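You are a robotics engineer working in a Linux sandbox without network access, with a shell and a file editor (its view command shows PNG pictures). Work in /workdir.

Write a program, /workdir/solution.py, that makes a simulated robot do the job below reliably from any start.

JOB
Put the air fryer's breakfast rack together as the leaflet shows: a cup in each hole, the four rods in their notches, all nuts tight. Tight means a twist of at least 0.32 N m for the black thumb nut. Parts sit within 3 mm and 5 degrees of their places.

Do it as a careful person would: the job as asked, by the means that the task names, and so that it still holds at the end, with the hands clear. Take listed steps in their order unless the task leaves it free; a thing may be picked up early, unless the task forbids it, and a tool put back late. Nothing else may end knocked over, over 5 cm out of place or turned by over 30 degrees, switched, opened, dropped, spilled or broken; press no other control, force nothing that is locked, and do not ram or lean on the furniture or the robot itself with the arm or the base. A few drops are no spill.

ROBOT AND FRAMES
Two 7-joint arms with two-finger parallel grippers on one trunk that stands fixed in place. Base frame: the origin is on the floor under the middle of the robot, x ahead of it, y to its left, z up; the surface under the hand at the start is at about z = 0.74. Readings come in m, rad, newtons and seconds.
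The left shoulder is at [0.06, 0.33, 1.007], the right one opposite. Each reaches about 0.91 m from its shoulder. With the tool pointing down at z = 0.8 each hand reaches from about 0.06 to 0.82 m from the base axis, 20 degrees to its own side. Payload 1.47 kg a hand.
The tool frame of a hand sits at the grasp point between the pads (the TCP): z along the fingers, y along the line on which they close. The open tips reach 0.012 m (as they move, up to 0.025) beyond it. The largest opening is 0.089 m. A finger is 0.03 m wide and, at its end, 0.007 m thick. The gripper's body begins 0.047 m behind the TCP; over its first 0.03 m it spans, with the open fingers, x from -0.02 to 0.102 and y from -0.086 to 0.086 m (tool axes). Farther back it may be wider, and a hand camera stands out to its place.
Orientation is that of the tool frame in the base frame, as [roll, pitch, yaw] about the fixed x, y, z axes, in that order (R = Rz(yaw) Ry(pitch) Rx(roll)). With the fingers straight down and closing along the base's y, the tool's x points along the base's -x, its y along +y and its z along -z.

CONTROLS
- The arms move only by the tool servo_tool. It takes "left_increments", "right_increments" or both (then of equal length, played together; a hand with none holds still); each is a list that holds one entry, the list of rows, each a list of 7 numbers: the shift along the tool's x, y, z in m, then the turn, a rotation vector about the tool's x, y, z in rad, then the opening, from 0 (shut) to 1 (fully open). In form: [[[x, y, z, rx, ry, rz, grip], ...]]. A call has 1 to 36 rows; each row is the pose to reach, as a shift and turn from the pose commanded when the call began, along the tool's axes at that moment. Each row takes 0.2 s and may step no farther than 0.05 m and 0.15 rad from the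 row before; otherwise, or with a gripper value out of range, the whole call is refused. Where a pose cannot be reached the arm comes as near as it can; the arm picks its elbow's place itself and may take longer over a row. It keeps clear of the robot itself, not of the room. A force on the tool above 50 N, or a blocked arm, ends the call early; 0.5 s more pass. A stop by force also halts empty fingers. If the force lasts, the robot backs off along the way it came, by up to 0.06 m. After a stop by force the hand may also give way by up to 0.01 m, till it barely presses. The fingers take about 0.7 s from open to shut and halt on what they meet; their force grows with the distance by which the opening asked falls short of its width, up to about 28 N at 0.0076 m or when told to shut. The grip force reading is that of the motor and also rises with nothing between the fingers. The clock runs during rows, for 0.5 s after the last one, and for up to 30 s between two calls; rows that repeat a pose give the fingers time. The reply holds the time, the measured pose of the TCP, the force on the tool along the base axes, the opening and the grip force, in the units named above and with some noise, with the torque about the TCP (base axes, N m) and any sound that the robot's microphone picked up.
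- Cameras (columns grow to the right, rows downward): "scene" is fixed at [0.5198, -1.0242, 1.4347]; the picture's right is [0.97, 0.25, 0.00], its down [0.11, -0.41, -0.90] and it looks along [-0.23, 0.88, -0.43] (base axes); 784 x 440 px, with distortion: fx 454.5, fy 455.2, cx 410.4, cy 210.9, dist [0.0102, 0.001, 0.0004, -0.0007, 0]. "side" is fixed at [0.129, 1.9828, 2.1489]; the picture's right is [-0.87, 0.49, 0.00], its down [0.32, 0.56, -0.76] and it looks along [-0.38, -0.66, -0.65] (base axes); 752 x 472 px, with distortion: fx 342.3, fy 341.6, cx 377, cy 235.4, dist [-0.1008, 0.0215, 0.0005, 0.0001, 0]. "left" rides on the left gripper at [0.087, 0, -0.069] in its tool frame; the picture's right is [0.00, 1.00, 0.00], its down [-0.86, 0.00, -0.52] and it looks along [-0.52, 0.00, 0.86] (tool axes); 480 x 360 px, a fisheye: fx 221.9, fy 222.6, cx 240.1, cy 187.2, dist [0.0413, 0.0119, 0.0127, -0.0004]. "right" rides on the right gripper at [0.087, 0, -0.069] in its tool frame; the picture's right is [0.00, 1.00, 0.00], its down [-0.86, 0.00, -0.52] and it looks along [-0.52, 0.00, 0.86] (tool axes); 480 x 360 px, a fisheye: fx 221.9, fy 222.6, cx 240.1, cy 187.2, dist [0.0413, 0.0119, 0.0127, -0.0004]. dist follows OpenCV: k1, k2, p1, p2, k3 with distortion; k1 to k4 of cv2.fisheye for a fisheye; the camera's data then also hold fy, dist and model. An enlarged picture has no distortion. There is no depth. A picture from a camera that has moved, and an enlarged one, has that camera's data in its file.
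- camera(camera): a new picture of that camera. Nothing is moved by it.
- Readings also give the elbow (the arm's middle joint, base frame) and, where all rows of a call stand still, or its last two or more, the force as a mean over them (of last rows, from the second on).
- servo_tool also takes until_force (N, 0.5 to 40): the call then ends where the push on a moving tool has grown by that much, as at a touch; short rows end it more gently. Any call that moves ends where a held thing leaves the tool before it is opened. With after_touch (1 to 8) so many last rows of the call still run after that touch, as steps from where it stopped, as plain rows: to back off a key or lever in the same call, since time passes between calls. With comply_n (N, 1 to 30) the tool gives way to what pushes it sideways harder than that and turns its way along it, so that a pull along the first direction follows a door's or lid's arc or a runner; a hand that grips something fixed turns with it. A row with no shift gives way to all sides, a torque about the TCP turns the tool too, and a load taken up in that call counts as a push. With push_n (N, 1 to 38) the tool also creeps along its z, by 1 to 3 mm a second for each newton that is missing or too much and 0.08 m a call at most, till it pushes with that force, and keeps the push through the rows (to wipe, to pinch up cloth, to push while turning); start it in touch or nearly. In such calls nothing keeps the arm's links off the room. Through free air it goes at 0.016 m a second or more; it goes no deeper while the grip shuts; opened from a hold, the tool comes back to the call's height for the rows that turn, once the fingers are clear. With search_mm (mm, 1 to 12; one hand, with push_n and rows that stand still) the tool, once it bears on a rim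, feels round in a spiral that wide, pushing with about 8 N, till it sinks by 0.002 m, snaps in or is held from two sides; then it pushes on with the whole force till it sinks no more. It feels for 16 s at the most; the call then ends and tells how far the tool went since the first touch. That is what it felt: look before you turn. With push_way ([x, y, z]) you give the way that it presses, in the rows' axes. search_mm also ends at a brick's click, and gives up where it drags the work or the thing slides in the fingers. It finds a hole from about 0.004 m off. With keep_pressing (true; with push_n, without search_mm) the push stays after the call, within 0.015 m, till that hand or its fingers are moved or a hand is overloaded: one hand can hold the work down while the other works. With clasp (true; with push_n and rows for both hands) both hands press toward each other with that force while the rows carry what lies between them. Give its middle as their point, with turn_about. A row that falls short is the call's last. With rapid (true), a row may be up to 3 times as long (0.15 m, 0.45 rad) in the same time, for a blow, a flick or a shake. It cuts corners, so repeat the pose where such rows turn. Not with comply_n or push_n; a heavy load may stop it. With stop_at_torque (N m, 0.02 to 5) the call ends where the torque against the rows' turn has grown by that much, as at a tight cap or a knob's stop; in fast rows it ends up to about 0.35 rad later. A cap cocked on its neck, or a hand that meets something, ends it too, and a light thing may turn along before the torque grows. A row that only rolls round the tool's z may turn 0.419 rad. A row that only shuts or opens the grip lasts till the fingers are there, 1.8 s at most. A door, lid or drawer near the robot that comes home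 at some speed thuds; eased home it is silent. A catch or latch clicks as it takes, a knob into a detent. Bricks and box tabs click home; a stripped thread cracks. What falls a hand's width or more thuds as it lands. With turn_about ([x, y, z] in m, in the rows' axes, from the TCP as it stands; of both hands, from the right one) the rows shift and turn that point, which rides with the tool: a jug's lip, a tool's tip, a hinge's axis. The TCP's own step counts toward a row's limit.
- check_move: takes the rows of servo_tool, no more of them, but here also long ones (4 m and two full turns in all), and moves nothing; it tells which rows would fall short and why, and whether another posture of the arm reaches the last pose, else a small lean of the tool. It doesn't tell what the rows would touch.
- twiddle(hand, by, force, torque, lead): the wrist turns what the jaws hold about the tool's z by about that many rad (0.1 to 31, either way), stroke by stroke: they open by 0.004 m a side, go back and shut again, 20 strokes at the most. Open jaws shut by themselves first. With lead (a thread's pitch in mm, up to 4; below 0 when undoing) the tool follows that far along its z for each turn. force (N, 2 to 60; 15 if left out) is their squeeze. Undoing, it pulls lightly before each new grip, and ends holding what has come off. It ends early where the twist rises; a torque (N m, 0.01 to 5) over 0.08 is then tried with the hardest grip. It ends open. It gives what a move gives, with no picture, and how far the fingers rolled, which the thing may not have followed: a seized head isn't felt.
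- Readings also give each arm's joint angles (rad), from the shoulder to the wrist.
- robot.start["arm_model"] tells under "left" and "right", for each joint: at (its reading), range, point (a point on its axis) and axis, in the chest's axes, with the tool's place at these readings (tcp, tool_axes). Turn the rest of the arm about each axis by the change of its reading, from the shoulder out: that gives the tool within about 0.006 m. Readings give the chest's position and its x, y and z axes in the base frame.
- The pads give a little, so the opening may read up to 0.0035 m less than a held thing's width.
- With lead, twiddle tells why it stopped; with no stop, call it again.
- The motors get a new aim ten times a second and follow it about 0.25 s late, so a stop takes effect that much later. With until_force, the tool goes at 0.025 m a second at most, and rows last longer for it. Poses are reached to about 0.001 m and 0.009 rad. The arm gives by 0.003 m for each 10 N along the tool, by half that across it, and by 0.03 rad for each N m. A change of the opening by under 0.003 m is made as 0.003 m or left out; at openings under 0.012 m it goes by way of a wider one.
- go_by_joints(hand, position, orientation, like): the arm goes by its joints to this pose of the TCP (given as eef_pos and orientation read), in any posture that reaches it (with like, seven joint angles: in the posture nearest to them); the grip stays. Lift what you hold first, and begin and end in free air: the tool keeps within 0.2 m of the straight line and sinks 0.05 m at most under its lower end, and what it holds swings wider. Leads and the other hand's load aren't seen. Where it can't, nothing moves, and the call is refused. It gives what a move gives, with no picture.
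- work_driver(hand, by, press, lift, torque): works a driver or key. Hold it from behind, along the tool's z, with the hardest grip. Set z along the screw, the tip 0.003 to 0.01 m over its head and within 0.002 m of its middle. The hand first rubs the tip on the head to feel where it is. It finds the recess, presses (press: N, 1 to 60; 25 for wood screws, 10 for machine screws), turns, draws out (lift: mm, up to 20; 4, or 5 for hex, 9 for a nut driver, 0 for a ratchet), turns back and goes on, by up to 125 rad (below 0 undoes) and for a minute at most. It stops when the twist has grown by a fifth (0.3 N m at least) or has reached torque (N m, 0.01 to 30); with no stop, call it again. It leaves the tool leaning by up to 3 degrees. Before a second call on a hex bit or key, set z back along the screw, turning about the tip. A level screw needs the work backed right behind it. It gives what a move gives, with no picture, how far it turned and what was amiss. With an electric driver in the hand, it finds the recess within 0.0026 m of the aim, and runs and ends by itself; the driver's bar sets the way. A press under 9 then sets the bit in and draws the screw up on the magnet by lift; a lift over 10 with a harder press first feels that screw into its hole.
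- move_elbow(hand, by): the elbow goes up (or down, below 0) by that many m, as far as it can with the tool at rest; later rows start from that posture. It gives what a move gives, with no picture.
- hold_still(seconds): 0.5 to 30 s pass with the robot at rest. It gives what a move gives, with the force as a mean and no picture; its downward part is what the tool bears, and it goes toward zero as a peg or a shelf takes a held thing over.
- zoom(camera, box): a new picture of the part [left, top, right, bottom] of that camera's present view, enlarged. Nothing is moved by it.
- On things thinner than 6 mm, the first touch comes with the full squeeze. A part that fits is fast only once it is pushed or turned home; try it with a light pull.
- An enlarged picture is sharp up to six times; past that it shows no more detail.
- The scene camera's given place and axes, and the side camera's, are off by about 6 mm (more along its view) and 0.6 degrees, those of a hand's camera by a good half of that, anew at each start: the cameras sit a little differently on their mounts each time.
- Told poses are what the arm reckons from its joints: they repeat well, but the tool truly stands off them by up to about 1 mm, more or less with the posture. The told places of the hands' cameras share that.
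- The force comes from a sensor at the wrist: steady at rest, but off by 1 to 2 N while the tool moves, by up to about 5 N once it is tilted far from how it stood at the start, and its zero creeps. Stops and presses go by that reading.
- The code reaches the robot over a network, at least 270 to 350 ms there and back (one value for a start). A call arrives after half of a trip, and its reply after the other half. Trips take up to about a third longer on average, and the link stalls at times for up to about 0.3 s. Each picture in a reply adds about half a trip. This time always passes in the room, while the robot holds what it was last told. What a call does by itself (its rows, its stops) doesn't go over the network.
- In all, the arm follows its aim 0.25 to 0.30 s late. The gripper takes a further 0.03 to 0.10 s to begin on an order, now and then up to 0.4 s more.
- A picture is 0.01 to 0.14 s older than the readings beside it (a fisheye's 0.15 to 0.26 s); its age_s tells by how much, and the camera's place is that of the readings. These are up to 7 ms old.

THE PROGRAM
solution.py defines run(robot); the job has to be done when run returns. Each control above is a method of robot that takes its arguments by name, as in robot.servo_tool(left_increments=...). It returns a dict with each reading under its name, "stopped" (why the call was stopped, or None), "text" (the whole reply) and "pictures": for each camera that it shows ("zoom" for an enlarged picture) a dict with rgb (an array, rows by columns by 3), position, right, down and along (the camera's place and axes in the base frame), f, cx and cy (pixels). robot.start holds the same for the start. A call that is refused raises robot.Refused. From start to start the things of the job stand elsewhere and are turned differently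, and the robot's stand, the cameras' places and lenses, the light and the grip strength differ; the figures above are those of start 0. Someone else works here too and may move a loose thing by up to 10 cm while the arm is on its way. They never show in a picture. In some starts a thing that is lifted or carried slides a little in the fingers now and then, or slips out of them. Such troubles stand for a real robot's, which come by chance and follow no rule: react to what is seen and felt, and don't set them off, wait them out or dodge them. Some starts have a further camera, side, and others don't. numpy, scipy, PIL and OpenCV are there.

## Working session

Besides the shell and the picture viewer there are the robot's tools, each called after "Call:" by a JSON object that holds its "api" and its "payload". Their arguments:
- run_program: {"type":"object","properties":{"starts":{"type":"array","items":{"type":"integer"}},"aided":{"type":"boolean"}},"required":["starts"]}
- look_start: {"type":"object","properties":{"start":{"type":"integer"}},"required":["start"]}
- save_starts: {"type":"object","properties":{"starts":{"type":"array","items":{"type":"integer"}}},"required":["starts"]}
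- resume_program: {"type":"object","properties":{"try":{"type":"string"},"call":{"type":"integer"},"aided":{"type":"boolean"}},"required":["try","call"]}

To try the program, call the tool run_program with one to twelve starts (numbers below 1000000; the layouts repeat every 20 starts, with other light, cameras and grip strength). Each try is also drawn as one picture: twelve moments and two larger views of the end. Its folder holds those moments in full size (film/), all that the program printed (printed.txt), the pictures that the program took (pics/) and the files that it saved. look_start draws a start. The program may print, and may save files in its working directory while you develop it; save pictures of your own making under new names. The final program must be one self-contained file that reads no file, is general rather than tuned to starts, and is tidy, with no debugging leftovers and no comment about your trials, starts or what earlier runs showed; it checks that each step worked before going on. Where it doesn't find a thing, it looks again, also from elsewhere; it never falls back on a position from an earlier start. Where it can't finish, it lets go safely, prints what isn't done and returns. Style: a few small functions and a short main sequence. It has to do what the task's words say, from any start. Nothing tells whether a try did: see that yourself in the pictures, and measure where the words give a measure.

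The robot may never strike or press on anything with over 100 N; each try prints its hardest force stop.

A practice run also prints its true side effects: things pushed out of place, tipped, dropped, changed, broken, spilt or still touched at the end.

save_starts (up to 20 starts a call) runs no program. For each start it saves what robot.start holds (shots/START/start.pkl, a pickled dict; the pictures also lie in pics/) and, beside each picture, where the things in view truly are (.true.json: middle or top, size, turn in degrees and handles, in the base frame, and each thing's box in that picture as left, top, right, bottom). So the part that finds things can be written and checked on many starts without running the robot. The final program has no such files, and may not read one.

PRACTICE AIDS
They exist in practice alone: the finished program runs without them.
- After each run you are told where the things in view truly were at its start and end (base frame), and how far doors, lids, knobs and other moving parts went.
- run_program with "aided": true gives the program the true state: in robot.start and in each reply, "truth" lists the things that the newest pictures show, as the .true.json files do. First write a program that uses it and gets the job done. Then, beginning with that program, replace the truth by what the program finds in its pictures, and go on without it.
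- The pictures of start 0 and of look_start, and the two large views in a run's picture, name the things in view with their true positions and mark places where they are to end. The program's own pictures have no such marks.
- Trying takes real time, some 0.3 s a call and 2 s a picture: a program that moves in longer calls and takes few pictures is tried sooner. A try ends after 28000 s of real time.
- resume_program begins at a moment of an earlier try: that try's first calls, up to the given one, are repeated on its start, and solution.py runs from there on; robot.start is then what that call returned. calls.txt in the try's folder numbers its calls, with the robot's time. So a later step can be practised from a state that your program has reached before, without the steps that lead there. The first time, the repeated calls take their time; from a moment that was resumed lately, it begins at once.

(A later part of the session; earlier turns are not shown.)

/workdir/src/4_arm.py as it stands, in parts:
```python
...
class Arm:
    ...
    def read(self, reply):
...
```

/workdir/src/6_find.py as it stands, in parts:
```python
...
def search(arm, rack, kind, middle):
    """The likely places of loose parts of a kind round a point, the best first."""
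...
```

Call:
{"api": "run_program", "payload": {"starts": [59,39,56,68,69,70,71,72,73,74,75,79]}}

```text
start 59: the program ran to its end; ended at 1785 s after 831 calls; force stops 0; side effects: none; picture: runs/057_start59/film.png
truly, at the start (base frame, m): rack base middle [0.505, 0.107, 0.79], turned 21.0 degrees; cup plate middle [0.6, 0.365, 0.766], turned -90.0 degrees; egg cup middle [0.475, 0.441, 0.759], turned -90.0 degrees; egg cup middle [0.475, 0.365, 0.759], turned -90.0 degrees; egg cup middle [0.475, 0.289, 0.759], turned -90.0 degrees; egg cup middle [0.401, 0.441, 0.759], turned -90.0 degrees; egg cup middle [0.401, 0.365, 0.759], turned -90.0 degrees; egg cup middle [0.401, 0.289, 0.759], turned -90.0 degrees; side frame middle [0.665, -0.164, 0.775], turned -93.0 degrees; keeper bar middle [0.583, -0.16, 0.756], turned -93.0 degrees; side frame middle [0.625, -0.162, 0.775], turned -93.0 degrees; keeper bar middle [0.545, -0.158, 0.756], turned -93.0 degrees; sausage rod middle [0.502, -0.2, 0.758], turned -3.0 degrees; sausage rod middle [0.464, -0.198, 0.758], turned -3.0 degrees; sausage rod middle [0.426, -0.196, 0.758], turned -3.0 degrees; sausage rod middle [0.388, -0.194, 0.758], turned -3.0 degrees
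truly, at the end (base frame, m): rack base middle [0.472, 0.047, 0.79], turned -5.0 degrees; cup plate middle [0.472, 0.046, 0.769], turned 175.0 degrees; egg cup middle [0.474, 0.078, 0.759], turned 159.0 degrees; egg cup middle [0.469, 0.013, 0.759], turned 169.0 degrees; egg cup middle [0.522, 0.01, 0.759], turned 92.0 degrees; egg cup middle [0.528, 0.074, 0.759], turned 67.0 degrees; egg cup middle [0.421, 0.082, 0.759], turned -101.0 degrees; egg cup middle [0.416, 0.018, 0.759], turned -87.0 degrees; side frame middle [0.381, 0.054, 0.792], turned -95.0 degrees; keeper bar middle [0.381, 0.055, 0.827], turned -95.0 degrees; side frame middle [0.564, 0.039, 0.792], turned -95.0 degrees; keeper bar middle [0.563, 0.04, 0.827], turned -95.0 degrees; sausage rod middle [0.47, 0.006, 0.814], turned -95.0 degrees; sausage rod middle [0.471, 0.033, 0.814], turned -95.0 degrees; sausage rod middle [0.474, 0.06, 0.814], turned -95.0 degrees; sausage rod middle [0.476, 0.087, 0.814], turned -95.0 degrees
real 1607

start 39: the program ran to its end; ended at 1762 s after 850 calls; force stops 0; side effects: none; picture: runs/057_start39/film.png
truly, at the start (base frame, m): rack base middle [0.505, 0.107, 0.79], turned 21.0 degrees; cup plate middle [0.6, 0.365, 0.766], turned -90.0 degrees; egg cup middle [0.475, 0.441, 0.759], turned -90.0 degrees; egg cup middle [0.475, 0.365, 0.759], turned -90.0 degrees; egg cup middle [0.475, 0.289, 0.759], turned -90.0 degrees; egg cup middle [0.401, 0.441, 0.759], turned -90.0 degrees; egg cup middle [0.401, 0.365, 0.759], turned -90.0 degrees; egg cup middle [0.401, 0.289, 0.759], turned -90.0 degrees; side frame middle [0.665, -0.164, 0.775], turned -93.0 degrees; keeper bar middle [0.583, -0.16, 0.756], turned -93.0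 degrees; side frame middle [0.625, -0.162, 0.775], turned -93.0 degrees; keeper bar middle [0.545, -0.158, 0.756], turned -93.0 degrees; sausage rod middle [0.502, -0.2, 0.758], turned -3.0 degrees; sausage rod middle [0.464, -0.198, 0.758], turned -3.0 degrees; sausage rod middle [0.426, -0.196, 0.758], turned -3.0 degrees; sausage rod middle [0.388, -0.194, 0.758], turned -3.0 degrees
truly, at the end (base frame, m): rack base middle [0.477, 0.048, 0.79], turned -5.0 degrees; cup plate middle [0.476, 0.047, 0.769], turned 175.0 degrees; egg cup middle [0.478, 0.079, 0.759], turned 164.0 degrees; egg cup middle [0.473, 0.015, 0.759], turned 160.0 degrees; egg cup middle [0.532, 0.075, 0.759], turned 91.0 degrees; egg cup middle [0.527, 0.011, 0.759], turned 67.0 degrees; egg cup middle [0.427, 0.085, 0.759], turned -103.0 degrees; egg cup middle [0.421, 0.02, 0.759], turned -88.0 degrees; side frame middle [0.386, 0.057, 0.792], turned -95.0 degrees; keeper bar middle [0.386, 0.057, 0.827], turned -95.0 degrees; side frame middle [0.569, 0.039, 0.792], turned -95.0 degrees; keeper bar middle [0.569, 0.04, 0.827], turned -96.0 degrees; sausage rod middle [0.473, 0.007, 0.814], turned -96.0 degrees; sausage rod middle [0.477, 0.034, 0.814], turned -96.0 degrees; sausage rod middle [0.48, 0.061, 0.814], turned -96.0 degrees; sausage rod middle [0.482, 0.088, 0.814], turned -95.0 degrees
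step 1 call 98 Attempt 1: the fingers missed the egg cup
real 1592

start 56: the program ran to its end; ended at 1695 s after 830 calls; force stops 0; side effects: none; picture: runs/057_start56/film.png
truly, at the start (base frame, m): rack base middle [0.498, 0.097, 0.79], turned 21.0 degrees; cup plate middle [0.603, 0.366, 0.766], turned -88.0 degrees; egg cup middle [0.476, 0.439, 0.759], turned -88.0 degrees; egg cup middle [0.478, 0.363, 0.759], turned -88.0 degrees; egg cup middle [0.48, 0.287, 0.759], turned -88.0 degrees; egg cup middle [0.402, 0.437, 0.759], turned -88.0 degrees; egg cup middle [0.404, 0.361, 0.759], turned -88.0 degrees; egg cup middle [0.406, 0.285, 0.759], turned -88.0 degrees; side frame middle [0.663, -0.16, 0.775], turned -90.0 degrees; keeper bar middle [0.581, -0.16, 0.756], turned -90.0 degrees; side frame middle [0.623, -0.16, 0.775], turned -90.0 degrees; keeper bar middle [0.543, -0.16, 0.756], turned -90.0 degrees; sausage rod middle [0.503, -0.205, 0.758], turned 0.0 degrees; sausage rod middle [0.465, -0.205, 0.758], turned 0.0 degrees; sausage rod middle [0.427, -0.205, 0.758], turned 0.0 degrees; sausage rod middle [0.389, -0.205, 0.758], turned 0.0 degrees
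truly, at the end (base frame, m): rack base middle [0.462, 0.041, 0.79], turned -1.0 degrees; cup plate middle [0.462, 0.04, 0.769], turned 179.0 degrees; egg cup middle [0.462, 0.072, 0.759], turned 163.0 degrees; egg cup middle [0.46, 0.007, 0.759], turned 172.0 degrees; egg cup middle [0.409, 0.073, 0.759], turned -77.0 degrees; egg cup middle [0.518, 0.071, 0.759], turned 71.0 degrees; egg cup middle [0.409, 0.009, 0.759], turned -96.0 degrees; egg cup middle [0.514, 0.007, 0.759], turned 98.0 degrees; side frame middle [0.371, 0.043, 0.792], turned -91.0 degrees; keeper bar middle [0.371, 0.044, 0.827], turned -91.0 degrees; side frame middle [0.554, 0.039, 0.792], turned -91.0 degrees; keeper bar middle [0.554, 0.039, 0.827], turned -91.0 degrees; sausage rod middle [0.461, 0.0, 0.814], turned -91.0 degrees; sausage rod middle [0.462, 0.027, 0.814], turned -91.0 degrees; sausage rod middle [0.463, 0.055, 0.814], turned -91.0 degrees; sausage rod middle [0.464, 0.081, 0.814], turned -91.0 degrees
real 1494

start 68: the program ran to its end; ended at 1794 s after 840 calls; force stops 0; side effects: none; picture: runs/057_start68/film.png
truly, at the start (base frame, m): rack base middle [0.445, 0.074, 0.79], turned -78.0 degrees; cup plate middle [0.563, 0.365, 0.766], turned -93.0 degrees; egg cup middle [0.436, 0.438, 0.759], turned 38.0 degrees; egg cup middle [0.438, 0.372, 0.759], turned -93.0 degrees; egg cup middle [0.434, 0.296, 0.759], turned -93.0 degrees; egg cup middle [0.368, 0.452, 0.759], turned -93.0 degrees; egg cup middle [0.364, 0.376, 0.759], turned -93.0 degrees; egg cup middle [0.36, 0.3, 0.759], turned -93.0 degrees; side frame middle [0.613, -0.16, 0.775], turned -90.0 degrees; keeper bar middle [0.531, -0.16, 0.756], turned -90.0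 degrees; side frame middle [0.573, -0.16, 0.775], turned -90.0 degrees; keeper bar middle [0.493, -0.16, 0.756], turned -90.0 degrees; sausage rod middle [0.453, -0.205, 0.758], turned 0.0 degrees; sausage rod middle [0.415, -0.205, 0.758], turned 0.0 degrees; sausage rod middle [0.377, -0.205, 0.758], turned 0.0 degrees; sausage rod middle [0.339, -0.205, 0.758], turned 0.0 degrees
truly, at the end (base frame, m): rack base middle [0.416, 0.04, 0.79], turned 0.0 degrees; cup plate middle [0.416, 0.039, 0.769], turned 180.0 degrees; egg cup middle [0.416, 0.07, 0.759], turned -13.0 degrees; egg cup middle [0.414, 0.007, 0.759], turned 168.0 degrees; egg cup middle [0.468, 0.071, 0.759], turned 93.0 degrees; egg cup middle [0.468, 0.007, 0.759], turned 67.0 degrees; egg cup middle [0.362, 0.071, 0.759], turned -105.0 degrees; egg cup middle [0.363, 0.007, 0.759], turned -87.0 degrees; side frame middle [0.324, 0.04, 0.792], turned -90.0 degrees; keeper bar middle [0.325, 0.041, 0.827], turned -90.0 degrees; side frame middle [0.508, 0.039, 0.792], turned -90.0 degrees; keeper bar middle [0.507, 0.04, 0.827], turned -90.0 degrees; sausage rod middle [0.416, -0.001, 0.814], turned -90.0 degrees; sausage rod middle [0.416, 0.026, 0.814], turned -90.0 degrees; sausage rod middle [0.417, 0.053, 0.814], turned -90.0 degrees; sausage rod middle [0.417, 0.081, 0.814], turned -90.0 degrees
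real 1642

start 69: the program ran to its end; ended at 1737 s after 843 calls; force stops 0; side effects: none; picture: runs/057_start69/film.png
truly, at the start (base frame, m): rack base middle [0.468, 0.081, 0.79], turned 73.0 degrees; cup plate middle [0.5, 0.365, 0.766], turned -90.0 degrees; egg cup middle [0.375, 0.441, 0.759], turned -90.0 degrees; egg cup middle [0.375, 0.365, 0.759], turned -90.0 degrees; egg cup middle [0.375, 0.289, 0.759], turned -90.0 degrees; egg cup middle [0.301, 0.441, 0.759], turned -90.0 degrees; egg cup middle [0.301, 0.365, 0.759], turned -90.0 degrees; egg cup middle [0.301, 0.289, 0.759], turned -90.0 degrees; side frame middle [0.563, -0.16, 0.775], turned -90.0 degrees; keeper bar middle [0.481, -0.16, 0.756], turned -90.0 degrees; side frame middle [0.523, -0.16, 0.775], turned -90.0 degrees; keeper bar middle [0.443, -0.16, 0.756], turned -90.0 degrees; sausage rod middle [0.403, -0.205, 0.758], turned 0.0 degrees; sausage rod middle [0.365, -0.205, 0.758], turned 0.0 degrees; sausage rod middle [0.327, -0.205, 0.758], turned 0.0 degrees; sausage rod middle [0.289, -0.205, 0.758], turned 0.0 degrees
truly, at the end (base frame, m): rack base middle [0.365, 0.04, 0.79], turned -2.0 degrees; cup plate middle [0.365, 0.039, 0.769], turned -2.0 degrees; egg cup middle [0.364, 0.008, 0.759], turned 160.0 degrees; egg cup middle [0.365, 0.07, 0.759], turned 172.0 degrees; egg cup middle [0.42, 0.07, 0.759], turned 97.0 degrees; egg cup middle [0.311, 0.008, 0.759], turned -115.0 degrees; egg cup middle [0.418, 0.006, 0.759], turned 79.0 degrees; egg cup middle [0.313, 0.073, 0.759], turned -81.0 degrees; side frame middle [0.458, 0.038, 0.792], turned -92.0 degrees; keeper bar middle [0.458, 0.038, 0.827], turned -92.0 degrees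; side frame middle [0.274, 0.043, 0.792], turned -92.0 degrees; keeper bar middle [0.274, 0.043, 0.827], turned -92.0 degrees; sausage rod middle [0.366, 0.081, 0.814], turned -92.0 degrees; sausage rod middle [0.366, 0.055, 0.814], turned -92.0 degrees; sausage rod middle [0.365, 0.028, 0.814], turned -92.0 degrees; sausage rod middle [0.364, 0.0, 0.814], turned -92.0 degrees
real 1604

start 70: the program ran to its end; ended at 1742 s after 845 calls; force stops 0; side effects: none; picture: runs/057_start70/film.png
truly, at the start (base frame, m): rack base middle [0.537, 0.069, 0.79], turned -11.0 degrees; cup plate middle [0.6, 0.365, 0.766], turned -90.0 degrees; egg cup middle [0.475, 0.441, 0.759], turned -90.0 degrees; egg cup middle [0.475, 0.365, 0.759], turned -90.0 degrees; egg cup middle [0.475, 0.289, 0.759], turned -90.0 degrees; egg cup middle [0.401, 0.441, 0.759], turned -90.0 degrees; egg cup middle [0.401, 0.365, 0.759], turned -90.0 degrees; egg cup middle [0.401, 0.289, 0.759], turned -90.0 degrees; side frame middle [0.667, -0.171, 0.775], turned -96.0 degrees; keeper bar middle [0.585, -0.163, 0.756], turned -96.0 degrees; side frame middle [0.627, -0.167, 0.775], turned -96.0 degrees; keeper bar middle [0.547, -0.159, 0.756], turned -96.0 degrees; sausage rod middle [0.502, -0.199, 0.758], turned -6.0 degrees; sausage rod middle [0.464, -0.195, 0.758], turned -6.0 degrees; sausage rod middle [0.427, -0.191, 0.758], turned -6.0 degrees; sausage rod middle [0.389, -0.187, 0.758], turned -6.0 degrees
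truly, at the end (base frame, m): rack base middle [0.489, 0.05, 0.79], turned -6.0 degrees; cup plate middle [0.489, 0.05, 0.769], turned 173.0 degrees; egg cup middle [0.493, 0.081, 0.759], turned 157.0 degrees; egg cup middle [0.486, 0.017, 0.759], turned 168.0 degrees; egg cup middle [0.545, 0.075, 0.759], turned 90.0 degrees; egg cup middle [0.54, 0.012, 0.759], turned 66.0 degrees; egg cup middle [0.44, 0.087, 0.759], turned -104.0 degrees; egg cup middle [0.433, 0.024, 0.759], turned -89.0 degrees; side frame middle [0.398, 0.06, 0.792], turned -97.0 degrees; keeper bar middle [0.399, 0.061, 0.827], turned -96.0 degrees; side frame middle [0.58, 0.04, 0.792], turned -97.0 degrees; keeper bar middle [0.58, 0.041, 0.827], turned -97.0 degrees; sausage rod middle [0.484, 0.01, 0.814], turned -96.0 degrees; sausage rod middle [0.487, 0.036, 0.814], turned -96.0 degrees; sausage rod middle [0.491, 0.063, 0.814], turned -96.0 degrees; sausage rod middle [0.494, 0.09, 0.814], turned -96.0 degrees
real 1537

start 71: the program ran to its end; ended at 1758 s after 862 calls; force stops 0; side effects: none; picture: runs/057_start71/film.png
truly, at the start (base frame, m): rack base middle [0.491, 0.133, 0.79], turned 72.0 degrees; cup plate middle [0.55, 0.415, 0.766], turned -90.0 degrees; egg cup middle [0.425, 0.491, 0.759], turned -90.0 degrees; egg cup middle [0.425, 0.415, 0.759], turned -90.0 degrees; egg cup middle [0.425, 0.339, 0.759], turned -90.0 degrees; egg cup middle [0.351, 0.491, 0.759], turned -90.0 degrees; egg cup middle [0.351, 0.415, 0.759], turned -90.0 degrees; egg cup middle [0.351, 0.339, 0.759], turned -90.0 degrees; side frame middle [0.613, -0.11, 0.775], turned -90.0 degrees; keeper bar middle [0.531, -0.11, 0.756], turned -90.0 degrees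; side frame middle [0.573, -0.11, 0.775], turned -90.0 degrees; keeper bar middle [0.493, -0.11, 0.756], turned -90.0 degrees; sausage rod middle [0.453, -0.155, 0.758], turned 0.0 degrees; sausage rod middle [0.415, -0.155, 0.758], turned 0.0 degrees; sausage rod middle [0.377, -0.155, 0.758], turned 0.0 degrees; sausage rod middle [0.339, -0.155, 0.758], turned 0.0 degrees
truly, at the end (base frame, m): rack base middle [0.415, 0.088, 0.79], turned -1.0 degrees; cup plate middle [0.414, 0.088, 0.769], turned -1.0 degrees; egg cup middle [0.415, 0.055, 0.759], turned 156.0 degrees; egg cup middle [0.361, 0.056, 0.759], turned -106.0 degrees; egg cup middle [0.466, 0.055, 0.759], turned 87.0 degrees; egg cup middle [0.415, 0.118, 0.759], turned 151.0 degrees; egg cup middle [0.362, 0.12, 0.759], turned -109.0 degrees; egg cup middle [0.467, 0.119, 0.759], turned 87.0 degrees; side frame middle [0.507, 0.088, 0.792], turned -91.0 degrees; keeper bar middle [0.507, 0.088, 0.827], turned -91.0 degrees; side frame middle [0.324, 0.09, 0.792], turned -91.0 degrees; keeper bar middle [0.324, 0.09, 0.827], turned -91.0 degrees; sausage rod middle [0.416, 0.13, 0.814], turned -91.0 degrees; sausage rod middle [0.416, 0.103, 0.814], turned -91.0 degrees; sausage rod middle [0.415, 0.076, 0.814], turned -91.0 degrees; sausage rod middle [0.414, 0.049, 0.814], turned -91.0 degrees
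real 1549

start 72: the program ran to its end; ended at 1697 s after 845 calls; force stops 0; side effects: none; picture: runs/057_start72/film.png
truly, at the start (base frame, m): rack base middle [0.404, 0.012, 0.79], turned 150.0 degrees; cup plate middle [0.494, 0.319, 0.766], turned -89.0 degrees; egg cup middle [0.384, 0.39, 0.759], turned -89.0 degrees; egg cup middle [0.369, 0.316, 0.759], turned -89.0 degrees; egg cup middle [0.37, 0.24, 0.759], turned -89.0 degrees; egg cup middle [0.293, 0.391, 0.759], turned -89.0 degrees; egg cup middle [0.295, 0.315, 0.759], turned -89.0 degrees; egg cup middle [0.296, 0.239, 0.759], turned -89.0 degrees; side frame middle [0.563, -0.21, 0.775], turned -90.0 degrees; keeper bar middle [0.481, -0.21, 0.756], turned -90.0 degrees; side frame middle [0.523, -0.21, 0.775], turned -90.0 degrees; keeper bar middle [0.443, -0.21, 0.756], turned -90.0 degrees; sausage rod middle [0.403, -0.255, 0.758], turned 0.0 degrees; sausage rod middle [0.365, -0.255, 0.758], turned 0.0 degrees; sausage rod middle [0.327, -0.255, 0.758], turned 0.0 degrees; sausage rod middle [0.289, -0.255, 0.758], turned 0.0 degrees
truly, at the end (base frame, m): rack base middle [0.365, -0.01, 0.79], turned 180.0 degrees; cup plate middle [0.364, -0.011, 0.769], turned 0.0 degrees; egg cup middle [0.312, 0.021, 0.759], turned -101.0 degrees; egg cup middle [0.364, -0.044, 0.759], turned -176.0 degrees; egg cup middle [0.364, 0.02, 0.759], turned -162.0 degrees; egg cup middle [0.311, -0.042, 0.759], turned -105.0 degrees; egg cup middle [0.417, -0.043, 0.759], turned 95.0 degrees; egg cup middle [0.418, 0.021, 0.759], turned 111.0 degrees; side frame middle [0.273, -0.011, 0.792], turned -90.0 degrees; keeper bar middle [0.273, -0.009, 0.827], turned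 -90.0 degrees; side frame middle [0.457, -0.011, 0.792], turned -90.0 degrees; keeper bar middle [0.457, -0.01, 0.827], turned -90.0 degrees; sausage rod middle [0.365, -0.052, 0.814], turned -90.0 degrees; sausage rod middle [0.365, -0.024, 0.814], turned -90.0 degrees; sausage rod middle [0.365, 0.002, 0.814], turned -90.0 degrees; sausage rod middle [0.364, 0.03, 0.814], turned -90.0 degrees
real 1530

start 73: the program ran to its end; ended at 1698 s after 842 calls; force stops 0; side effects: none; picture: runs/057_start73/film.png
truly, at the start (base frame, m): rack base middle [0.496, 0.08, 0.79], turned -81.0 degrees; cup plate middle [0.62, 0.365, 0.766], turned -89.0 degrees; egg cup middle [0.494, 0.439, 0.759], turned -89.0 degrees; egg cup middle [0.495, 0.363, 0.759], turned -89.0 degrees; egg cup middle [0.496, 0.287, 0.759], turned -89.0 degrees; egg cup middle [0.42, 0.438, 0.759], turned -89.0 degrees; egg cup middle [0.421, 0.362, 0.759], turned -89.0 degrees; egg cup middle [0.422, 0.286, 0.759], turned -89.0 degrees; side frame middle [0.663, -0.16, 0.775], turned -90.0 degrees; keeper bar middle [0.581, -0.16, 0.756], turned -90.0 degrees; side frame middle [0.623, -0.16, 0.775], turned -90.0 degrees; keeper bar middle [0.543, -0.16, 0.756], turned -90.0 degrees; sausage rod middle [0.503, -0.205, 0.758], turned 0.0 degrees; sausage rod middle [0.465, -0.205, 0.758], turned 0.0 degrees; sausage rod middle [0.427, -0.205, 0.758], turned 0.0 degrees; sausage rod middle [0.389, -0.205, 0.758], turned 0.0 degrees
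truly, at the end (base frame, m): rack base middle [0.468, 0.041, 0.79], turned -1.0 degrees; cup plate middle [0.468, 0.041, 0.769], turned 179.0 degrees; egg cup middle [0.468, 0.072, 0.759], turned 164.0 degrees; egg cup middle [0.521, 0.072, 0.759], turned 85.0 degrees; egg cup middle [0.415, 0.073, 0.759], turned -84.0 degrees; egg cup middle [0.467, 0.008, 0.759], turned 162.0 degrees; egg cup middle [0.52, 0.007, 0.759], turned 84.0 degrees; egg cup middle [0.414, 0.009, 0.759], turned -82.0 degrees; side frame middle [0.377, 0.043, 0.792], turned -91.0 degrees; keeper bar middle [0.376, 0.042, 0.827], turned -91.0 degrees; side frame middle [0.561, 0.04, 0.792], turned -91.0 degrees; keeper bar middle [0.56, 0.04, 0.827], turned -91.0 degrees; sausage rod middle [0.469, 0.001, 0.814], turned -91.0 degrees; sausage rod middle [0.469, 0.027, 0.814], turned -91.0 degrees; sausage rod middle [0.47, 0.054, 0.814], turned -91.0 degrees; sausage rod middle [0.469, 0.081, 0.814], turned -91.0 degrees
real 1532

start 74: the program ran to its end; ended at 1910 s after 902 calls; force stops 0; side effects: none; picture: runs/057_start74/film.png
truly, at the start (base frame, m): rack base middle [0.463, 0.142, 0.79], turned -22.0 degrees; cup plate middle [0.55, 0.415, 0.766], turned -90.0 degrees; egg cup middle [0.425, 0.491, 0.759], turned -90.0 degrees; egg cup middle [0.425, 0.415, 0.759], turned -90.0 degrees; egg cup middle [0.425, 0.339, 0.759], turned -90.0 degrees; egg cup middle [0.351, 0.491, 0.759], turned -90.0 degrees; egg cup middle [0.351, 0.415, 0.759], turned -90.0 degrees; egg cup middle [0.351, 0.339, 0.759], turned -90.0 degrees; side frame middle [0.613, -0.11, 0.775], turned -90.0 degrees; keeper bar middle [0.531, -0.11, 0.756], turned -90.0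 degrees; side frame middle [0.573, -0.11, 0.775], turned -90.0 degrees; keeper bar middle [0.493, -0.11, 0.756], turned -90.0 degrees; sausage rod middle [0.452, -0.155, 0.758], turned 0.0 degrees; sausage rod middle [0.414, -0.155, 0.758], turned 0.0 degrees; sausage rod middle [0.376, -0.155, 0.758], turned 0.0 degrees; sausage rod middle [0.338, -0.155, 0.758], turned 0.0 degrees
truly, at the end (base frame, m): rack base middle [0.414, 0.089, 0.79], turned -2.0 degrees; cup plate middle [0.415, 0.088, 0.769], turned 178.0 degrees; egg cup middle [0.414, 0.119, 0.759], turned 156.0 degrees; egg cup middle [0.412, 0.056, 0.759], turned 161.0 degrees; egg cup middle [0.362, 0.122, 0.759], turned -94.0 degrees; egg cup middle [0.469, 0.119, 0.759], turned 65.0 degrees; egg cup middle [0.467, 0.056, 0.759], turned 71.0 degrees; egg cup middle [0.361, 0.058, 0.759], turned -94.0 degrees; side frame middle [0.322, 0.091, 0.792], turned -92.0 degrees; keeper bar middle [0.323, 0.092, 0.827], turned -92.0 degrees; side frame middle [0.506, 0.085, 0.792], turned -92.0 degrees; keeper bar middle [0.506, 0.086, 0.827], turned -92.0 degrees; sausage rod middle [0.413, 0.047, 0.814], turned -92.0 degrees; sausage rod middle [0.414, 0.074, 0.814], turned -92.0 degrees; sausage rod middle [0.415, 0.101, 0.814], turned -92.0 degrees; sausage rod middle [0.415, 0.129, 0.814], turned -92.0 degrees
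step 0 call 72 Attempt 1: the cup plate didn't go home
step 6 call 280 Attempt 1: the rack isn't where it was
step 7 call 334 Attempt 1: the side frame didn't go home
real 1710

start 75: the program ran to its end; ended at 1800 s after 843 calls; force stops 0; side effects: none; picture: runs/057_start75/film.png
truly, at the start (base frame, m): rack base middle [0.476, 0.041, 0.79], turned 72.0 degrees; cup plate middle [0.55, 0.315, 0.766], turned -90.0 degrees; egg cup middle [0.425, 0.391, 0.759], turned -90.0 degrees; egg cup middle [0.425, 0.315, 0.759], turned -90.0 degrees; egg cup middle [0.425, 0.239, 0.759], turned -90.0 degrees; egg cup middle [0.351, 0.391, 0.759], turned -90.0 degrees; egg cup middle [0.351, 0.315, 0.759], turned -90.0 degrees; egg cup middle [0.351, 0.239, 0.759], turned -90.0 degrees; side frame middle [0.613, -0.21, 0.775], turned -90.0 degrees; keeper bar middle [0.531, -0.21, 0.756], turned -90.0 degrees; side frame middle [0.573, -0.21, 0.775], turned -90.0 degrees; keeper bar middle [0.493, -0.21, 0.756], turned -90.0 degrees; sausage rod middle [0.453, -0.255, 0.758], turned 0.0 degrees; sausage rod middle [0.415, -0.255, 0.758], turned 0.0 degrees; sausage rod middle [0.377, -0.255, 0.758], turned 0.0 degrees; sausage rod middle [0.339, -0.255, 0.758], turned 0.0 degrees
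truly, at the end (base frame, m): rack base middle [0.405, -0.006, 0.79], turned -4.0 degrees; cup plate middle [0.404, -0.006, 0.769], turned 176.0 degrees; egg cup middle [0.349, -0.035, 0.759], turned -105.0 degrees; egg cup middle [0.406, 0.024, 0.759], turned 179.0 degrees; egg cup middle [0.402, -0.038, 0.759], turned -167.0 degrees; egg cup middle [0.46, 0.022, 0.759], turned 69.0 degrees; egg cup middle [0.455, -0.042, 0.759], turned 91.0 degrees; egg cup middle [0.352, 0.029, 0.759], turned -76.0 degrees; side frame middle [0.497, -0.011, 0.792], turned -94.0 degrees; keeper bar middle [0.496, -0.011, 0.827], turned -94.0 degrees; side frame middle [0.313, 0.0, 0.792], turned -94.0 degrees; keeper bar middle [0.314, -0.001, 0.827], turned -94.0 degrees; sausage rod middle [0.409, 0.034, 0.814], turned -94.0 degrees; sausage rod middle [0.407, 0.008, 0.814], turned -93.0 degrees; sausage rod middle [0.406, -0.018, 0.814], turned -94.0 degrees; sausage rod middle [0.404, -0.045, 0.814], turned -94.0 degrees
real 1718

start 79: the program ran to its end; ended at 1772 s after 848 calls; force stops 0; side effects: none; picture: runs/057_start79/film.png
truly, at the start (base frame, m): rack base middle [0.505, 0.107, 0.79], turned 21.0 degrees; cup plate middle [0.6, 0.365, 0.766], turned -90.0 degrees; egg cup middle [0.475, 0.441, 0.759], turned -90.0 degrees; egg cup middle [0.475, 0.365, 0.759], turned -90.0 degrees; egg cup middle [0.475, 0.289, 0.759], turned -90.0 degrees; egg cup middle [0.401, 0.441, 0.759], turned -90.0 degrees; egg cup middle [0.401, 0.365, 0.759], turned -90.0 degrees; egg cup middle [0.401, 0.289, 0.759], turned -90.0 degrees; side frame middle [0.665, -0.164, 0.775], turned -93.0 degrees; keeper bar middle [0.583, -0.16, 0.756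], turned -93.0 degrees; side frame middle [0.625, -0.162, 0.775], turned -93.0 degrees; keeper bar middle [0.545, -0.158, 0.756], turned -93.0 degrees; sausage rod middle [0.502, -0.201, 0.758], turned -3.0 degrees; sausage rod middle [0.464, -0.199, 0.758], turned -3.0 degrees; sausage rod middle [0.426, -0.196, 0.758], turned -3.0 degrees; sausage rod middle [0.388, -0.194, 0.758], turned -3.0 degrees
truly, at the end (base frame, m): rack base middle [0.477, 0.044, 0.79], turned -4.0 degrees; cup plate middle [0.476, 0.043, 0.769], turned 176.0 degrees; egg cup middle [0.474, 0.01, 0.759], turned 163.0 degrees; egg cup middle [0.478, 0.074, 0.759], turned 170.0 degrees; egg cup middle [0.426, 0.08, 0.759], turned -88.0 degrees; egg cup middle [0.533, 0.07, 0.759], turned 68.0 degrees; egg cup middle [0.527, 0.007, 0.759], turned 79.0 degrees; egg cup middle [0.421, 0.015, 0.759], turned -86.0 degrees; side frame middle [0.386, 0.05, 0.792], turned -94.0 degrees; keeper bar middle [0.386, 0.05, 0.827], turned -95.0 degrees; side frame middle [0.569, 0.036, 0.792], turned -95.0 degrees; keeper bar middle [0.568, 0.037, 0.827], turned -95.0 degrees; sausage rod middle [0.474, 0.003, 0.814], turned -95.0 degrees; sausage rod middle [0.477, 0.03, 0.814], turned -95.0 degrees; sausage rod middle [0.478, 0.056, 0.814], turned -95.0 degrees; sausage rod middle [0.48, 0.084, 0.814], turned -94.0 degrees
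step 2 call 128 Attempt 1: the fingers missed the egg cup
real 1605
```

```bash
cd /workdir; cp -r src src_v4; for r in runs/057*; do echo $r $(grep " twists " $r/log.txt | sed 's/.*\] \([0-9.]*\) \[.*/\1/' | tr '\n' ' ') "| nuts:" $(awk '/=== step (15|16|17|18) /{on=1} /=== step 19/{on=0} on&&/ down | felt |TROUBLE/{printf "%s %s;", $4,($4=="down"?$5" "$6:$5)}' $r/log.txt); done; grep -v jaws runs/057_start74/log.txt | awk '/=== step 0/{on=1} /=== step 1 /{on=0} /=== step 6 /{on=1} /=== step 8 /{on=0} on' | cut -c1-200
```

```text
runs/057_start39 0.4233 0.4017 0.4083 0.4117 | nuts: down 5 3.3217;down 10 -0.0783;down 5 -0.2368;down 5 3.8713;down 10 3.5713;felt -0.8287;down 5 -0.7728;
runs/057_start56 0.4083 0.44 0.42 0.4233 | nuts: down 5 -0.102;down 5 -0.2222;down 5 -0.4666;down 5 0.2722;
runs/057_start59 0.415 0.4217 0.4067 0.4067 | nuts: down 5 5.7292;down 10 -0.6708;down 5 4.254;down 10 2.854;felt -0.846;down 5 -0.4228;down 5 0.1121;
runs/057_start68 0.4233 0.4217 0.4283 0.4 | nuts: down 5 -0.0767;down 5 -0.1552;down 5 -0.3582;down 5 0.2618;
runs/057_start69 0.4317 0.4067 0.4433 0.41 | nuts: down 5 0.4962;down 5 -0.2476;down 5 -0.17;down 5 -0.3015;
runs/057_start70 0.4167 0.4067 0.42 0.4283 | nuts: down 5 -0.9389;down 5 -0.0625;down 5 0.2737;down 5 5.7215;down 10 -0.5785;
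runs/057_start71 0.4067 0.4367 0.4267 0.4317 | nuts: down 5 -0.419;down 5 0.0524;down 5 -0.1879;down 5 5.7305;down 10 -0.3695;
runs/057_start72 0.4183 0.4117 0.485 0.405 | nuts: down 5 -0.1722;down 5 -0.2521;down 5 -0.1703;down 5 0.0037;
runs/057_start73 0.4717 0.405 0.4017 0.405 | nuts: down 5 -0.1748;down 5 -0.209;down 5 -0.4971;down 5 -0.1924;
runs/057_start74 0.415 0.43 0.405 0.405 | nuts: down 5 -0.0787;down 5 -0.2381;down 5 0.1426;down 5 0.0108;
runs/057_start75 0.4233 0.4033 0.4117 0.4167 | nuts: down 5 3.9505;down 10 3.2505;felt -0.6495;down 5 3.1055;down 10 -0.4945;down 5 -0.422;down 5 4.2355;down 10 4.2355;felt -0.7645;
runs/057_start79 0.4767 0.425 0.4267 0.4033 | nuts: down 5 -0.0514;down 5 0.2365;down 5 -0.0601;down 5 0.0532;
[40 79s f36] === step 0 real 61
[43 83s f44] cup plate candidates [([0.549, 0.417], 90, '', 0.5), ([0.549, 0.363], 90, '', 0.19), ([0.549, 0.471], 91, '', 0.14), ([0.387, 0.437], 90, '', 0.11), ([0.389, 0.411], 93, '', 0.1), ([0.47,
[47 89s f45] cup plate seen at [549.81 415.18 757.29] 90.2 0.89
[52 102s f45] gripped 0.012 22.2 [-0.4 -0.9  1.5] [0.2  0.15 0.16 3.21 2.1  2.47]
[58 109s f46] grip [-0.22  0.97 -6.31  0.07  1.97  2.54] 0.87 0.012
[63 109s f47] rack [-0.2  -0.25 -0.31  0.   -0.    0.56] 0.88
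[67 120s f47] over [ 0.48 -0.7   0.34  3.66  3.97 -1.49] [ 0.  -0.1 -0.9]
[68 126s f47] down 5 4.9392 [-0.9  0.8  0.7] [-0.15 -0.01 -0.02]
[69 127s f47] down 10 4.9392 [-0.3  0.2  0.4] [-0.03 -0.11  0.01]
[70 145s f47] TEXT servo_tool ['the left tool went since the first touch: [-0.0015, 0.0014, -0.0009]']
[70 145s f47] felt 4.2392 [-1.67  0.95 -0.7  -2.02 -5.02 -7.99] [-1.  -1.9  3.7] [-0.13 -0.09  0.07]
[71 146s f47] down 10 4.1392 [ 0.2 -0.5  0.1] [-0.04 -0.02 -0.03]
[72 164s f47] TEXT servo_tool ['the left tool went since the first touch: [-0.0015, -0.0013, -0.001]']
[72 164s f47] felt 2.8392 [-0.21 -1.38 -1.29 -2.99  5.    1.99] [1.4 0.7 3.5] [0.08 0.14 0.03]
[72 164s f47] TROUBLE the cup plate didn't go home
[72 164s f47] === step t72 real 143
[78 171s f48] grip [-0.15  1.02 -8.62  2.28  3.73  2.41] 0.87 0.012
[83 171s f49] rack [-2.92  0.05 -0.09  0.   -0.    3.87] 0.9
[87 182s f49] over [ 0.18 -0.17  0.33 -1.31  1.73  0.52] [ 0.1  0.1 -1.2]
[88 188s f49] down 5 0.6318 [ 0.4  0.3 -0.3] [-0.09 -0.02  0.02]
[96 196s f50] cup plate seated [-0.2   0.14  0.41 -0.51 -2.58 -1.17] 0.91
[101 201s f51] cup plate seen at [460.46 144.62 760.62] -21.3 0.92
[106 214s f51] gripped 0.012 24.3 [-0.8  0.4  0.1] [ 0.05  0.39 -0.36 -0.41 -2.   -0.07]
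[107 220s f51] drawn [-0.07  0.9  -0.46 -0.59 -2.   -1.66] [0.  2.3 2.3] [-0.01 -0.19 -0.03]
[261 476s f101] === step 6 real 361
[265 483s f102] egg cup candidates [([0.349, 0.34], 0, '', 0.4)]
[268 488s f103] egg cup seen at [350.68 340.63 773.3 ] 2.0 0.95
[273 501s f103] gripped 0.0304 26.1 [-0.3  0.3  3.4] [ 0.39 -0.06  1.52 -1.59  2.    0.76]
[278 508s f104] grip [-1.51  0.47 -2.61  3.53  5.53 -0.75] 0.87 0.0304
[280 508s f106] rack [-0.39 -0.01  0.13  0.    0.   -2.59] 0.47
[280 508s f106] TROUBLE the rack isn't where it was
[280 508s f106] === step t280 real 384
[287 521s f109] rack found [(array([414.,  91., 739.]), (0.0), (0.94)), (array([468.,  91., 739.]), (0.2), (0.43)), (array([372.,  91., 741.]), (-0.0), (0.39))]
[292 530s f110] grip [-1.43  0.48 -2.68  5.64  3.28 -0.02] 0.88 0.0304
[294 530s f112] rack [ 1.14  0.71 -0.24  0.    0.    3.86] 0.68
[295 530s f113] plate [-0.41 -0.79  0.62  0.   -0.   -1.9 ] 0.84
[298 539s f113] over [-0.3   0.25 -0.38 -0.96 -2.72 -0.29] [ 0.2 -0.1  0.1]
[299 541s f113] down 5 -2.2818 [ 0.  -0.1  0.3] [0.01 0.01 0.01]
[306 549s f114] egg cup seated [ 1.3  -0.02 -0.52 -0.43  0.6  -0.  ] 0.95
[306 549s f114] === step 7 real 418
[313 560s f115] side frame seen at [ 573.09 -110.28  805.85] 90.0 0.88
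[318 572s f115] gripped 0.0029 25.2 [0.7 0.5 0.3] [-0.02 -0.3  -0.12  1.59 -3.   -2.42]
[324 578s f116] grip [-0.05  0.31  0.31 -1.17 -1.39  0.1 ] 0.91 0.0029
[327 578s f117] rack [-0.79 -0.67 -0.27  0.   -0.   -4.03] 0.82
[329 585s f117] over [ 0.22  0.29  0.15 -2.77 -3.39 -1.82] [ 0.6  0.3 -0.4]
[330 590s f117] down 5 5.3464 [0.6 0.  0.3] [ 0.02  0.11 -0.01]
[331 592s f117] down 10 5.3464 [ 0.2 -0.1  1.3] [-0.09  0.13 -0.01]
[332 609s f117] TEXT servo_tool ['the right tool went since the first touch: [-0.0006, -0.0016, -0.0002]']
[332 609s f117] felt 5.0464 [-1.4   0.5  -0.3   2.19  6.   -5.  ] [2.9 2.2 2.5] [-0.25  0.03  0.12]
[333 611s f117] down 10 4.9464 [0.9 0.7 1.7] [-0.05  0.11 -0.04]
[334 628s f117] TEXT servo_tool ['the right tool went since the first touch: [-0.0001, -0.0014, -0.0003]']
[334 628s f117] felt 4.5464 [-1.4   0.1  -0.41 -0.02 -3.03  6.99] [3.1 2.1 2.1] [-0.2   0.06 -0.22]
[334 628s f117] TROUBLE the side frame didn't go home
[334 628s f117] === step t334 real 497
[340 635s f118] grip [-0.17  0.24 -4.82 -1.57 -5.87 -0.32] 0.9 0.0029
[343 635s f119] rack [ -2.11  -1.82  -0.55   0.    -0.   -12.18] 0.85
[347 645s f119] over [ 0.09  0.02  0.52 -0.98 -1.87  0.93] [ 0.5  0.3 -0.7]
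[348 650s f119] down 5 -0.583 [0.2 0.  0.9] [-0.09  0.11 -0.03]
[356 658s f120] side frame seated [ 0.39 -0.11 -0.15 -1.61 -1.84 -0.17] 0.81
```

View /workdir/runs/057_start74/film.png

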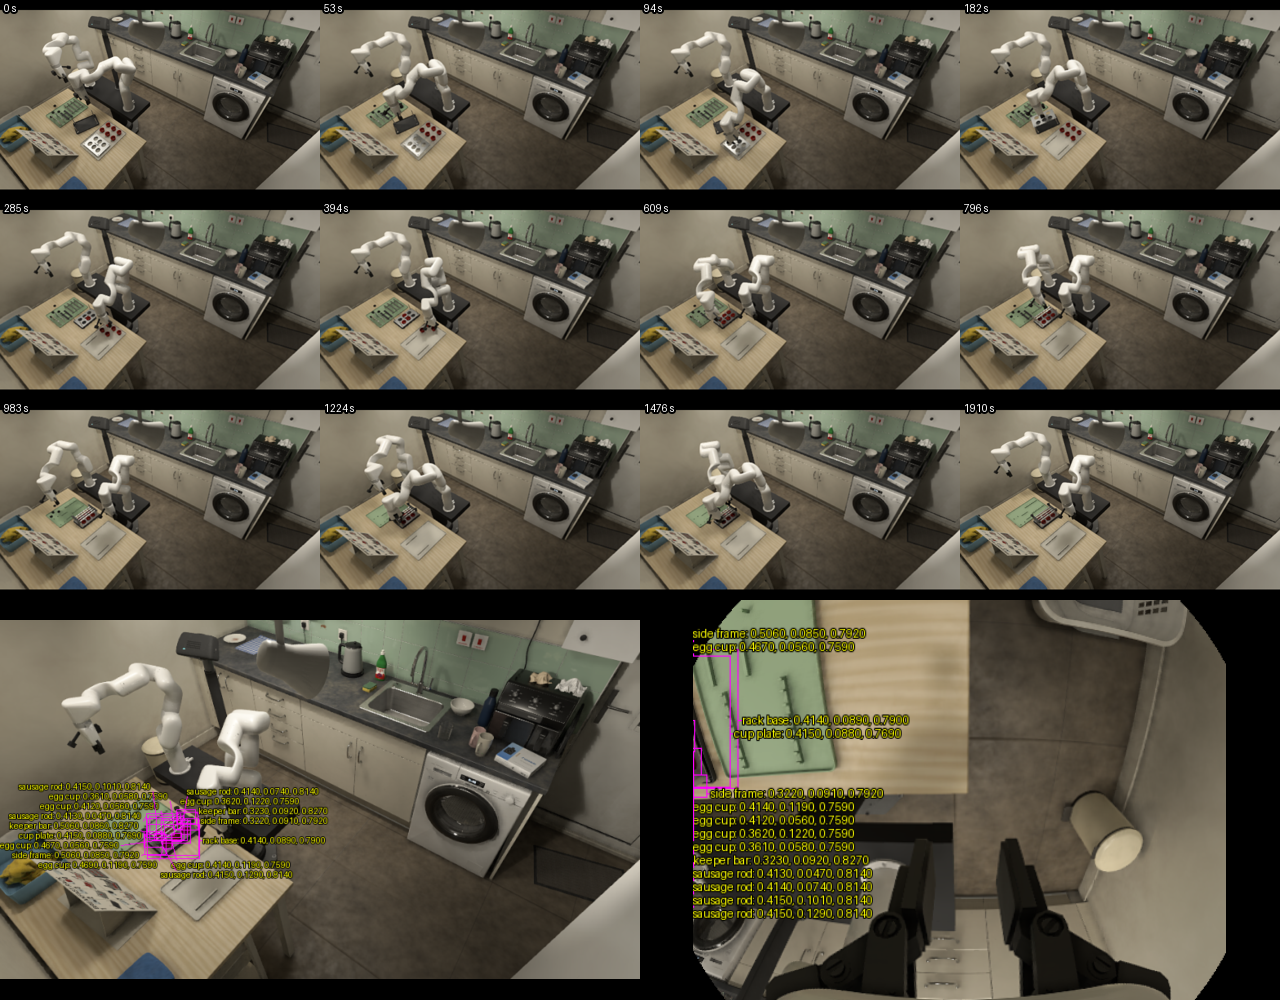

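```bash
cd /workdir; cat > /tmp/st2.py <<'E'
import glob,re,numpy as np
names=['plate']+['cup']*6+['frame']*2+['rod']*4+['keeper']*2+['nut']*4+['t']
num=lambda s:[float(x) for x in re.findall(r'-?\d+\.?\d*',s)]
for f in sorted(glob.glob('runs/0[2-5]*/log.txt')):
    if int(f[5:8])<24: continue
    k=None; seq=[]; odd=False
    for l in open(f).read().split('\n')+['] === step 19 ']:
        m=re.search(r'=== step (\d+) ',l); w=l.split('] ',1)[-1]
        if m:
            if odd and k!='nut': print(f[5:16],k,' '.join(seq)[:230])
            k=names[int(m.group(1))]; seq=[]; odd=False
        if w.startswith('grip '): seq.append('G%.1f/%.0f'%(num(w)[2],num(w)[4]))
        if w.startswith('down'): h=num(w)[1]; seq.append('d%.1f'%h); odd|=h>2.5
        if w.startswith('felt'): seq.append('f%.1f'%num(w)[0])
        if w.startswith('TROUBLE'): seq.append('T')
        if 'seated' in w: seq.append('S%.1f'%num(w)[2])
E
python3 /tmp/st2.py; for s in 39 79; do grep -B6 -A9 "TROUBLE" runs/057_start$s/log.txt | cut -c1-180; done
```

```text
030_start33 frame G0.9/-6 d66.7 d65.7 f-0.3 S-0.2
030_start36 frame G-0.1/0 d66.0 d0.3 S-0.1
030_start37 frame G-14.9/2 d65.9 d0.7 S0.2
030_start37 keeper G-0.8/2 d2.9 d1.6 S1.0
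030_start39 frame G0.1/1 d66.1 d65.5 f-0.3 S-0.3
030_start42 keeper G-0.1/4 d3.9 d3.9 f-0.5 S-0.3
030_start42 keeper G-1.2/3 d3.4 d-0.9 S-0.2
030_start43 keeper G0.3/-4 d3.4 d-0.1 S-0.3
035_start20 plate T G0.2/-1 d68.9 d0.5 S0.5
035_start25 plate G0.7/-2 d69.2 d0.6 S0.2
035_start26 plate T T G1.2/-2 d4.2 d4.1 f3.5 d3.4 f2.7 T G-0.4/-2 d1.0 S0.6
035_start27 frame T G-1.7/21 d66.3 d65.1 f-0.5 S-0.2
043_start26 plate T G-4.6/-3 d4.6 d4.5 f3.5 d3.5 f2.6 T G-6.3/-3 d0.9 S0.8
043_start26 frame G-0.4/-1 d4.7 d4.7 f4.2 d4.2 f3.9 T G-4.5/-6 d65.2 d-0.3 S0.0
043_start26 keeper G-0.6/-7 d15.8 d-0.7 S-0.4
043_start46 plate G0.1/-7 d64.5 d-0.1 S0.4
043_start55 frame G0.4/-3 d66.5 d65.6 f-0.1 S0.2
044_start26 frame G0.3/-4 d66.3 d65.3 f-0.4 S-0.2
044_start26 keeper G0.5/-7 d3.5 d-0.3 S-0.4
044_start29 plate G0.3/2 d5.1 d5.1 f4.1 d4.0 f3.1 T G-2.2/0 d0.9 S0.6
044_start29 frame G0.1/-4 d3.4 d3.2 f2.8 d2.8 f2.2 S-0.2
044_start46 plate G0.3/-3 d67.1 d0.1 S0.1
044_start46 keeper G-0.2/-1 d3.5 d3.5 f-0.8 S-0.1
049_start26 frame G0.2/-2 d3.6 d3.2 f2.8 d2.8 f2.6 T G-2.1/-6 d0.2 S-0.4
049_start39 keeper G-0.5/4 d3.3 d2.6 f-1.4 S-0.7
049_start46 plate G0.4/-5 d68.9 d0.3 S0.2
049_start55 frame G0.0/-4 d66.2 d65.0 f-0.6 S0.1
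049_start55 keeper G-0.2/2 d3.7 d3.7 f-0.8 S-0.1
050_start32 plate G-0.6/-2 d68.5 d0.2 S0.7
052_start56 frame G0.6/-5 d7.3 d5.6 f5.1 d5.1 f4.7 T G-4.1/-12 d-0.0 S-0.2
057_start39 frame G0.4/-4 d66.2 d0.0 S-0.2
057_start56 frame G0.7/0 d66.5 d66.5 f0.1 S-0.2
057_start68 plate G0.1/-2 d68.7 d0.6 S0.5
057_start68 keeper G-0.1/2 d3.3 d3.3 f-1.2 S-0.5
057_start69 frame G0.2/-4 d65.7 d0.1 S-0.1
057_start72 keeper G-0.5/-0 d2.8 d-1.0 S-0.3
057_start73 keeper G-0.3/0 d4.0 d3.4 f-0.7 S-0.3
057_start74 plate G-6.3/2 d4.9 d4.9 f4.2 d4.1 f2.8 T G-8.6/4 d0.6 S0.4
057_start74 frame G0.3/-1 d5.3 d5.3 f5.0 d4.9 f4.5 T G-4.8/-6 d-0.6 S-0.1
057_start75 keeper G-0.5/5 d3.6 d2.9 f-1.2 S-0.3
057_start75 keeper G-0.0/-1 d3.1 d3.1 f-1.1 S-1.0
057_start79 keeper G-0.4/2 d3.8 d3.8 f-0.9 S-0.0
[86 153s f48] jaws 0.017 0.0163 0.1
[87 155s f48] === step 1 real 129
[91 161s f54] egg cup candidates [([0.475, 0.442], 0, '', 0.7), ([0.474, 0.365], 0, '', 0.67), ([0.4, 0.442], 0, '', 0.64), ([0.399, 0.365], 0, '', 0.62), ([0.474, 0.289], 0, '', 0
[94 166s f55] egg cup seen at [474.95 440.63 773.17] 15.1 0.97
[98 176s f55] jaws 0.022 0.0218 0.1
[98 176s f55] gripped 0.0218 0.1 [-0.4  0.2  0.4] [-0.48 -0.13 -0.45 -1.59 -1.    3.15]
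[98 176s f55] TROUBLE the fingers missed the egg cup
[98 176s f55] === step t98 real 140
[103 184s f61] egg cup candidates [([0.524, 0.423], 0, '', 0.7), ([0.474, 0.365], 0, '', 0.68), ([0.4, 0.442], 0, '', 0.62), ([0.4, 0.365], 0, '', 0.6), ([0.474, 0.289], 0, '', 0.5
[106 190s f62] egg cup seen at [523.75 421.9  773.63] 11.4 0.95
[110 200s f62] jaws 0.022 0.0299 24.9
[111 202s f62] jaws 0.022 0.0299 26.4
[111 202s f62] gripped 0.0299 26.4 [-0.7  0.1  3. ] [ 0.1  -0.08  1.1   3.6   2.   -2.48]
[116 209s f63] grip [-0.92  1.27 -1.65 -5.07 -1.25  2.48] 0.93 0.0299
[117 209s f64] rack [ 1.44  0.73 -0.3  -0.   -0.   -1.4 ] 0.74
[118 209s f65] plate [-1.13 -1.    0.03 -0.    0.   -0.42] 0.95
[117 203s f59] egg cup seated [ 2.02 -1.52 -0.18 -0.29  0.33 -0.  ] 0.88
[117 203s f59] === step 2 real 160
[121 210s f64] egg cup candidates [([0.475, 0.44], 0, '', 0.69), ([0.4, 0.44], 0, '', 0.59), ([0.4, 0.364], 0, '', 0.57), ([0.475, 0.288], 0, '', 0.54), ([0.4, 0.287], 0, '', 0.53)
[124 215s f65] egg cup seen at [475.12 439.34 773.65] 14.9 0.91
[128 225s f65] jaws 0.022 0.0218 0.1
[128 225s f65] gripped 0.0218 0.1 [-0.1  0.  -0.2] [-0.12 -0.28  0.17 -3.6   2.99  4.69]
[128 225s f65] TROUBLE the fingers missed the egg cup
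[128 225s f65] === step t128 real 171
[133 233s f70] egg cup candidates [([0.5, 0.354], 0, '', 0.67), ([0.4, 0.287], 0, '', 0.62), ([0.474, 0.287], 0, '', 0.6), ([0.4, 0.44], 0, '', 0.58), ([0.4, 0.364], 0, '', 0.57)]
[136 238s f71] egg cup seen at [500.74 353.45 773.68] 14.5 0.94
[140 248s f71] jaws 0.022 0.03 25.4
[141 250s f71] jaws 0.022 0.03 25.7
[141 250s f71] gripped 0.03 25.7 [-0.2 -0.1  2.6] [ 0.5  -0.11  1.84  3.59 -4.    0.  ]
[146 257s f72] grip [ 0.25  0.33 -2.3  -9.54  8.05  0.  ] 0.92 0.03
[147 257s f73] rack [-0.08  0.   -0.43 -0.   -0.    0.02] 0.92
[148 257s f74] plate [-0.94 -1.05  0.01 -0.    0.   -0.85] 0.91
```

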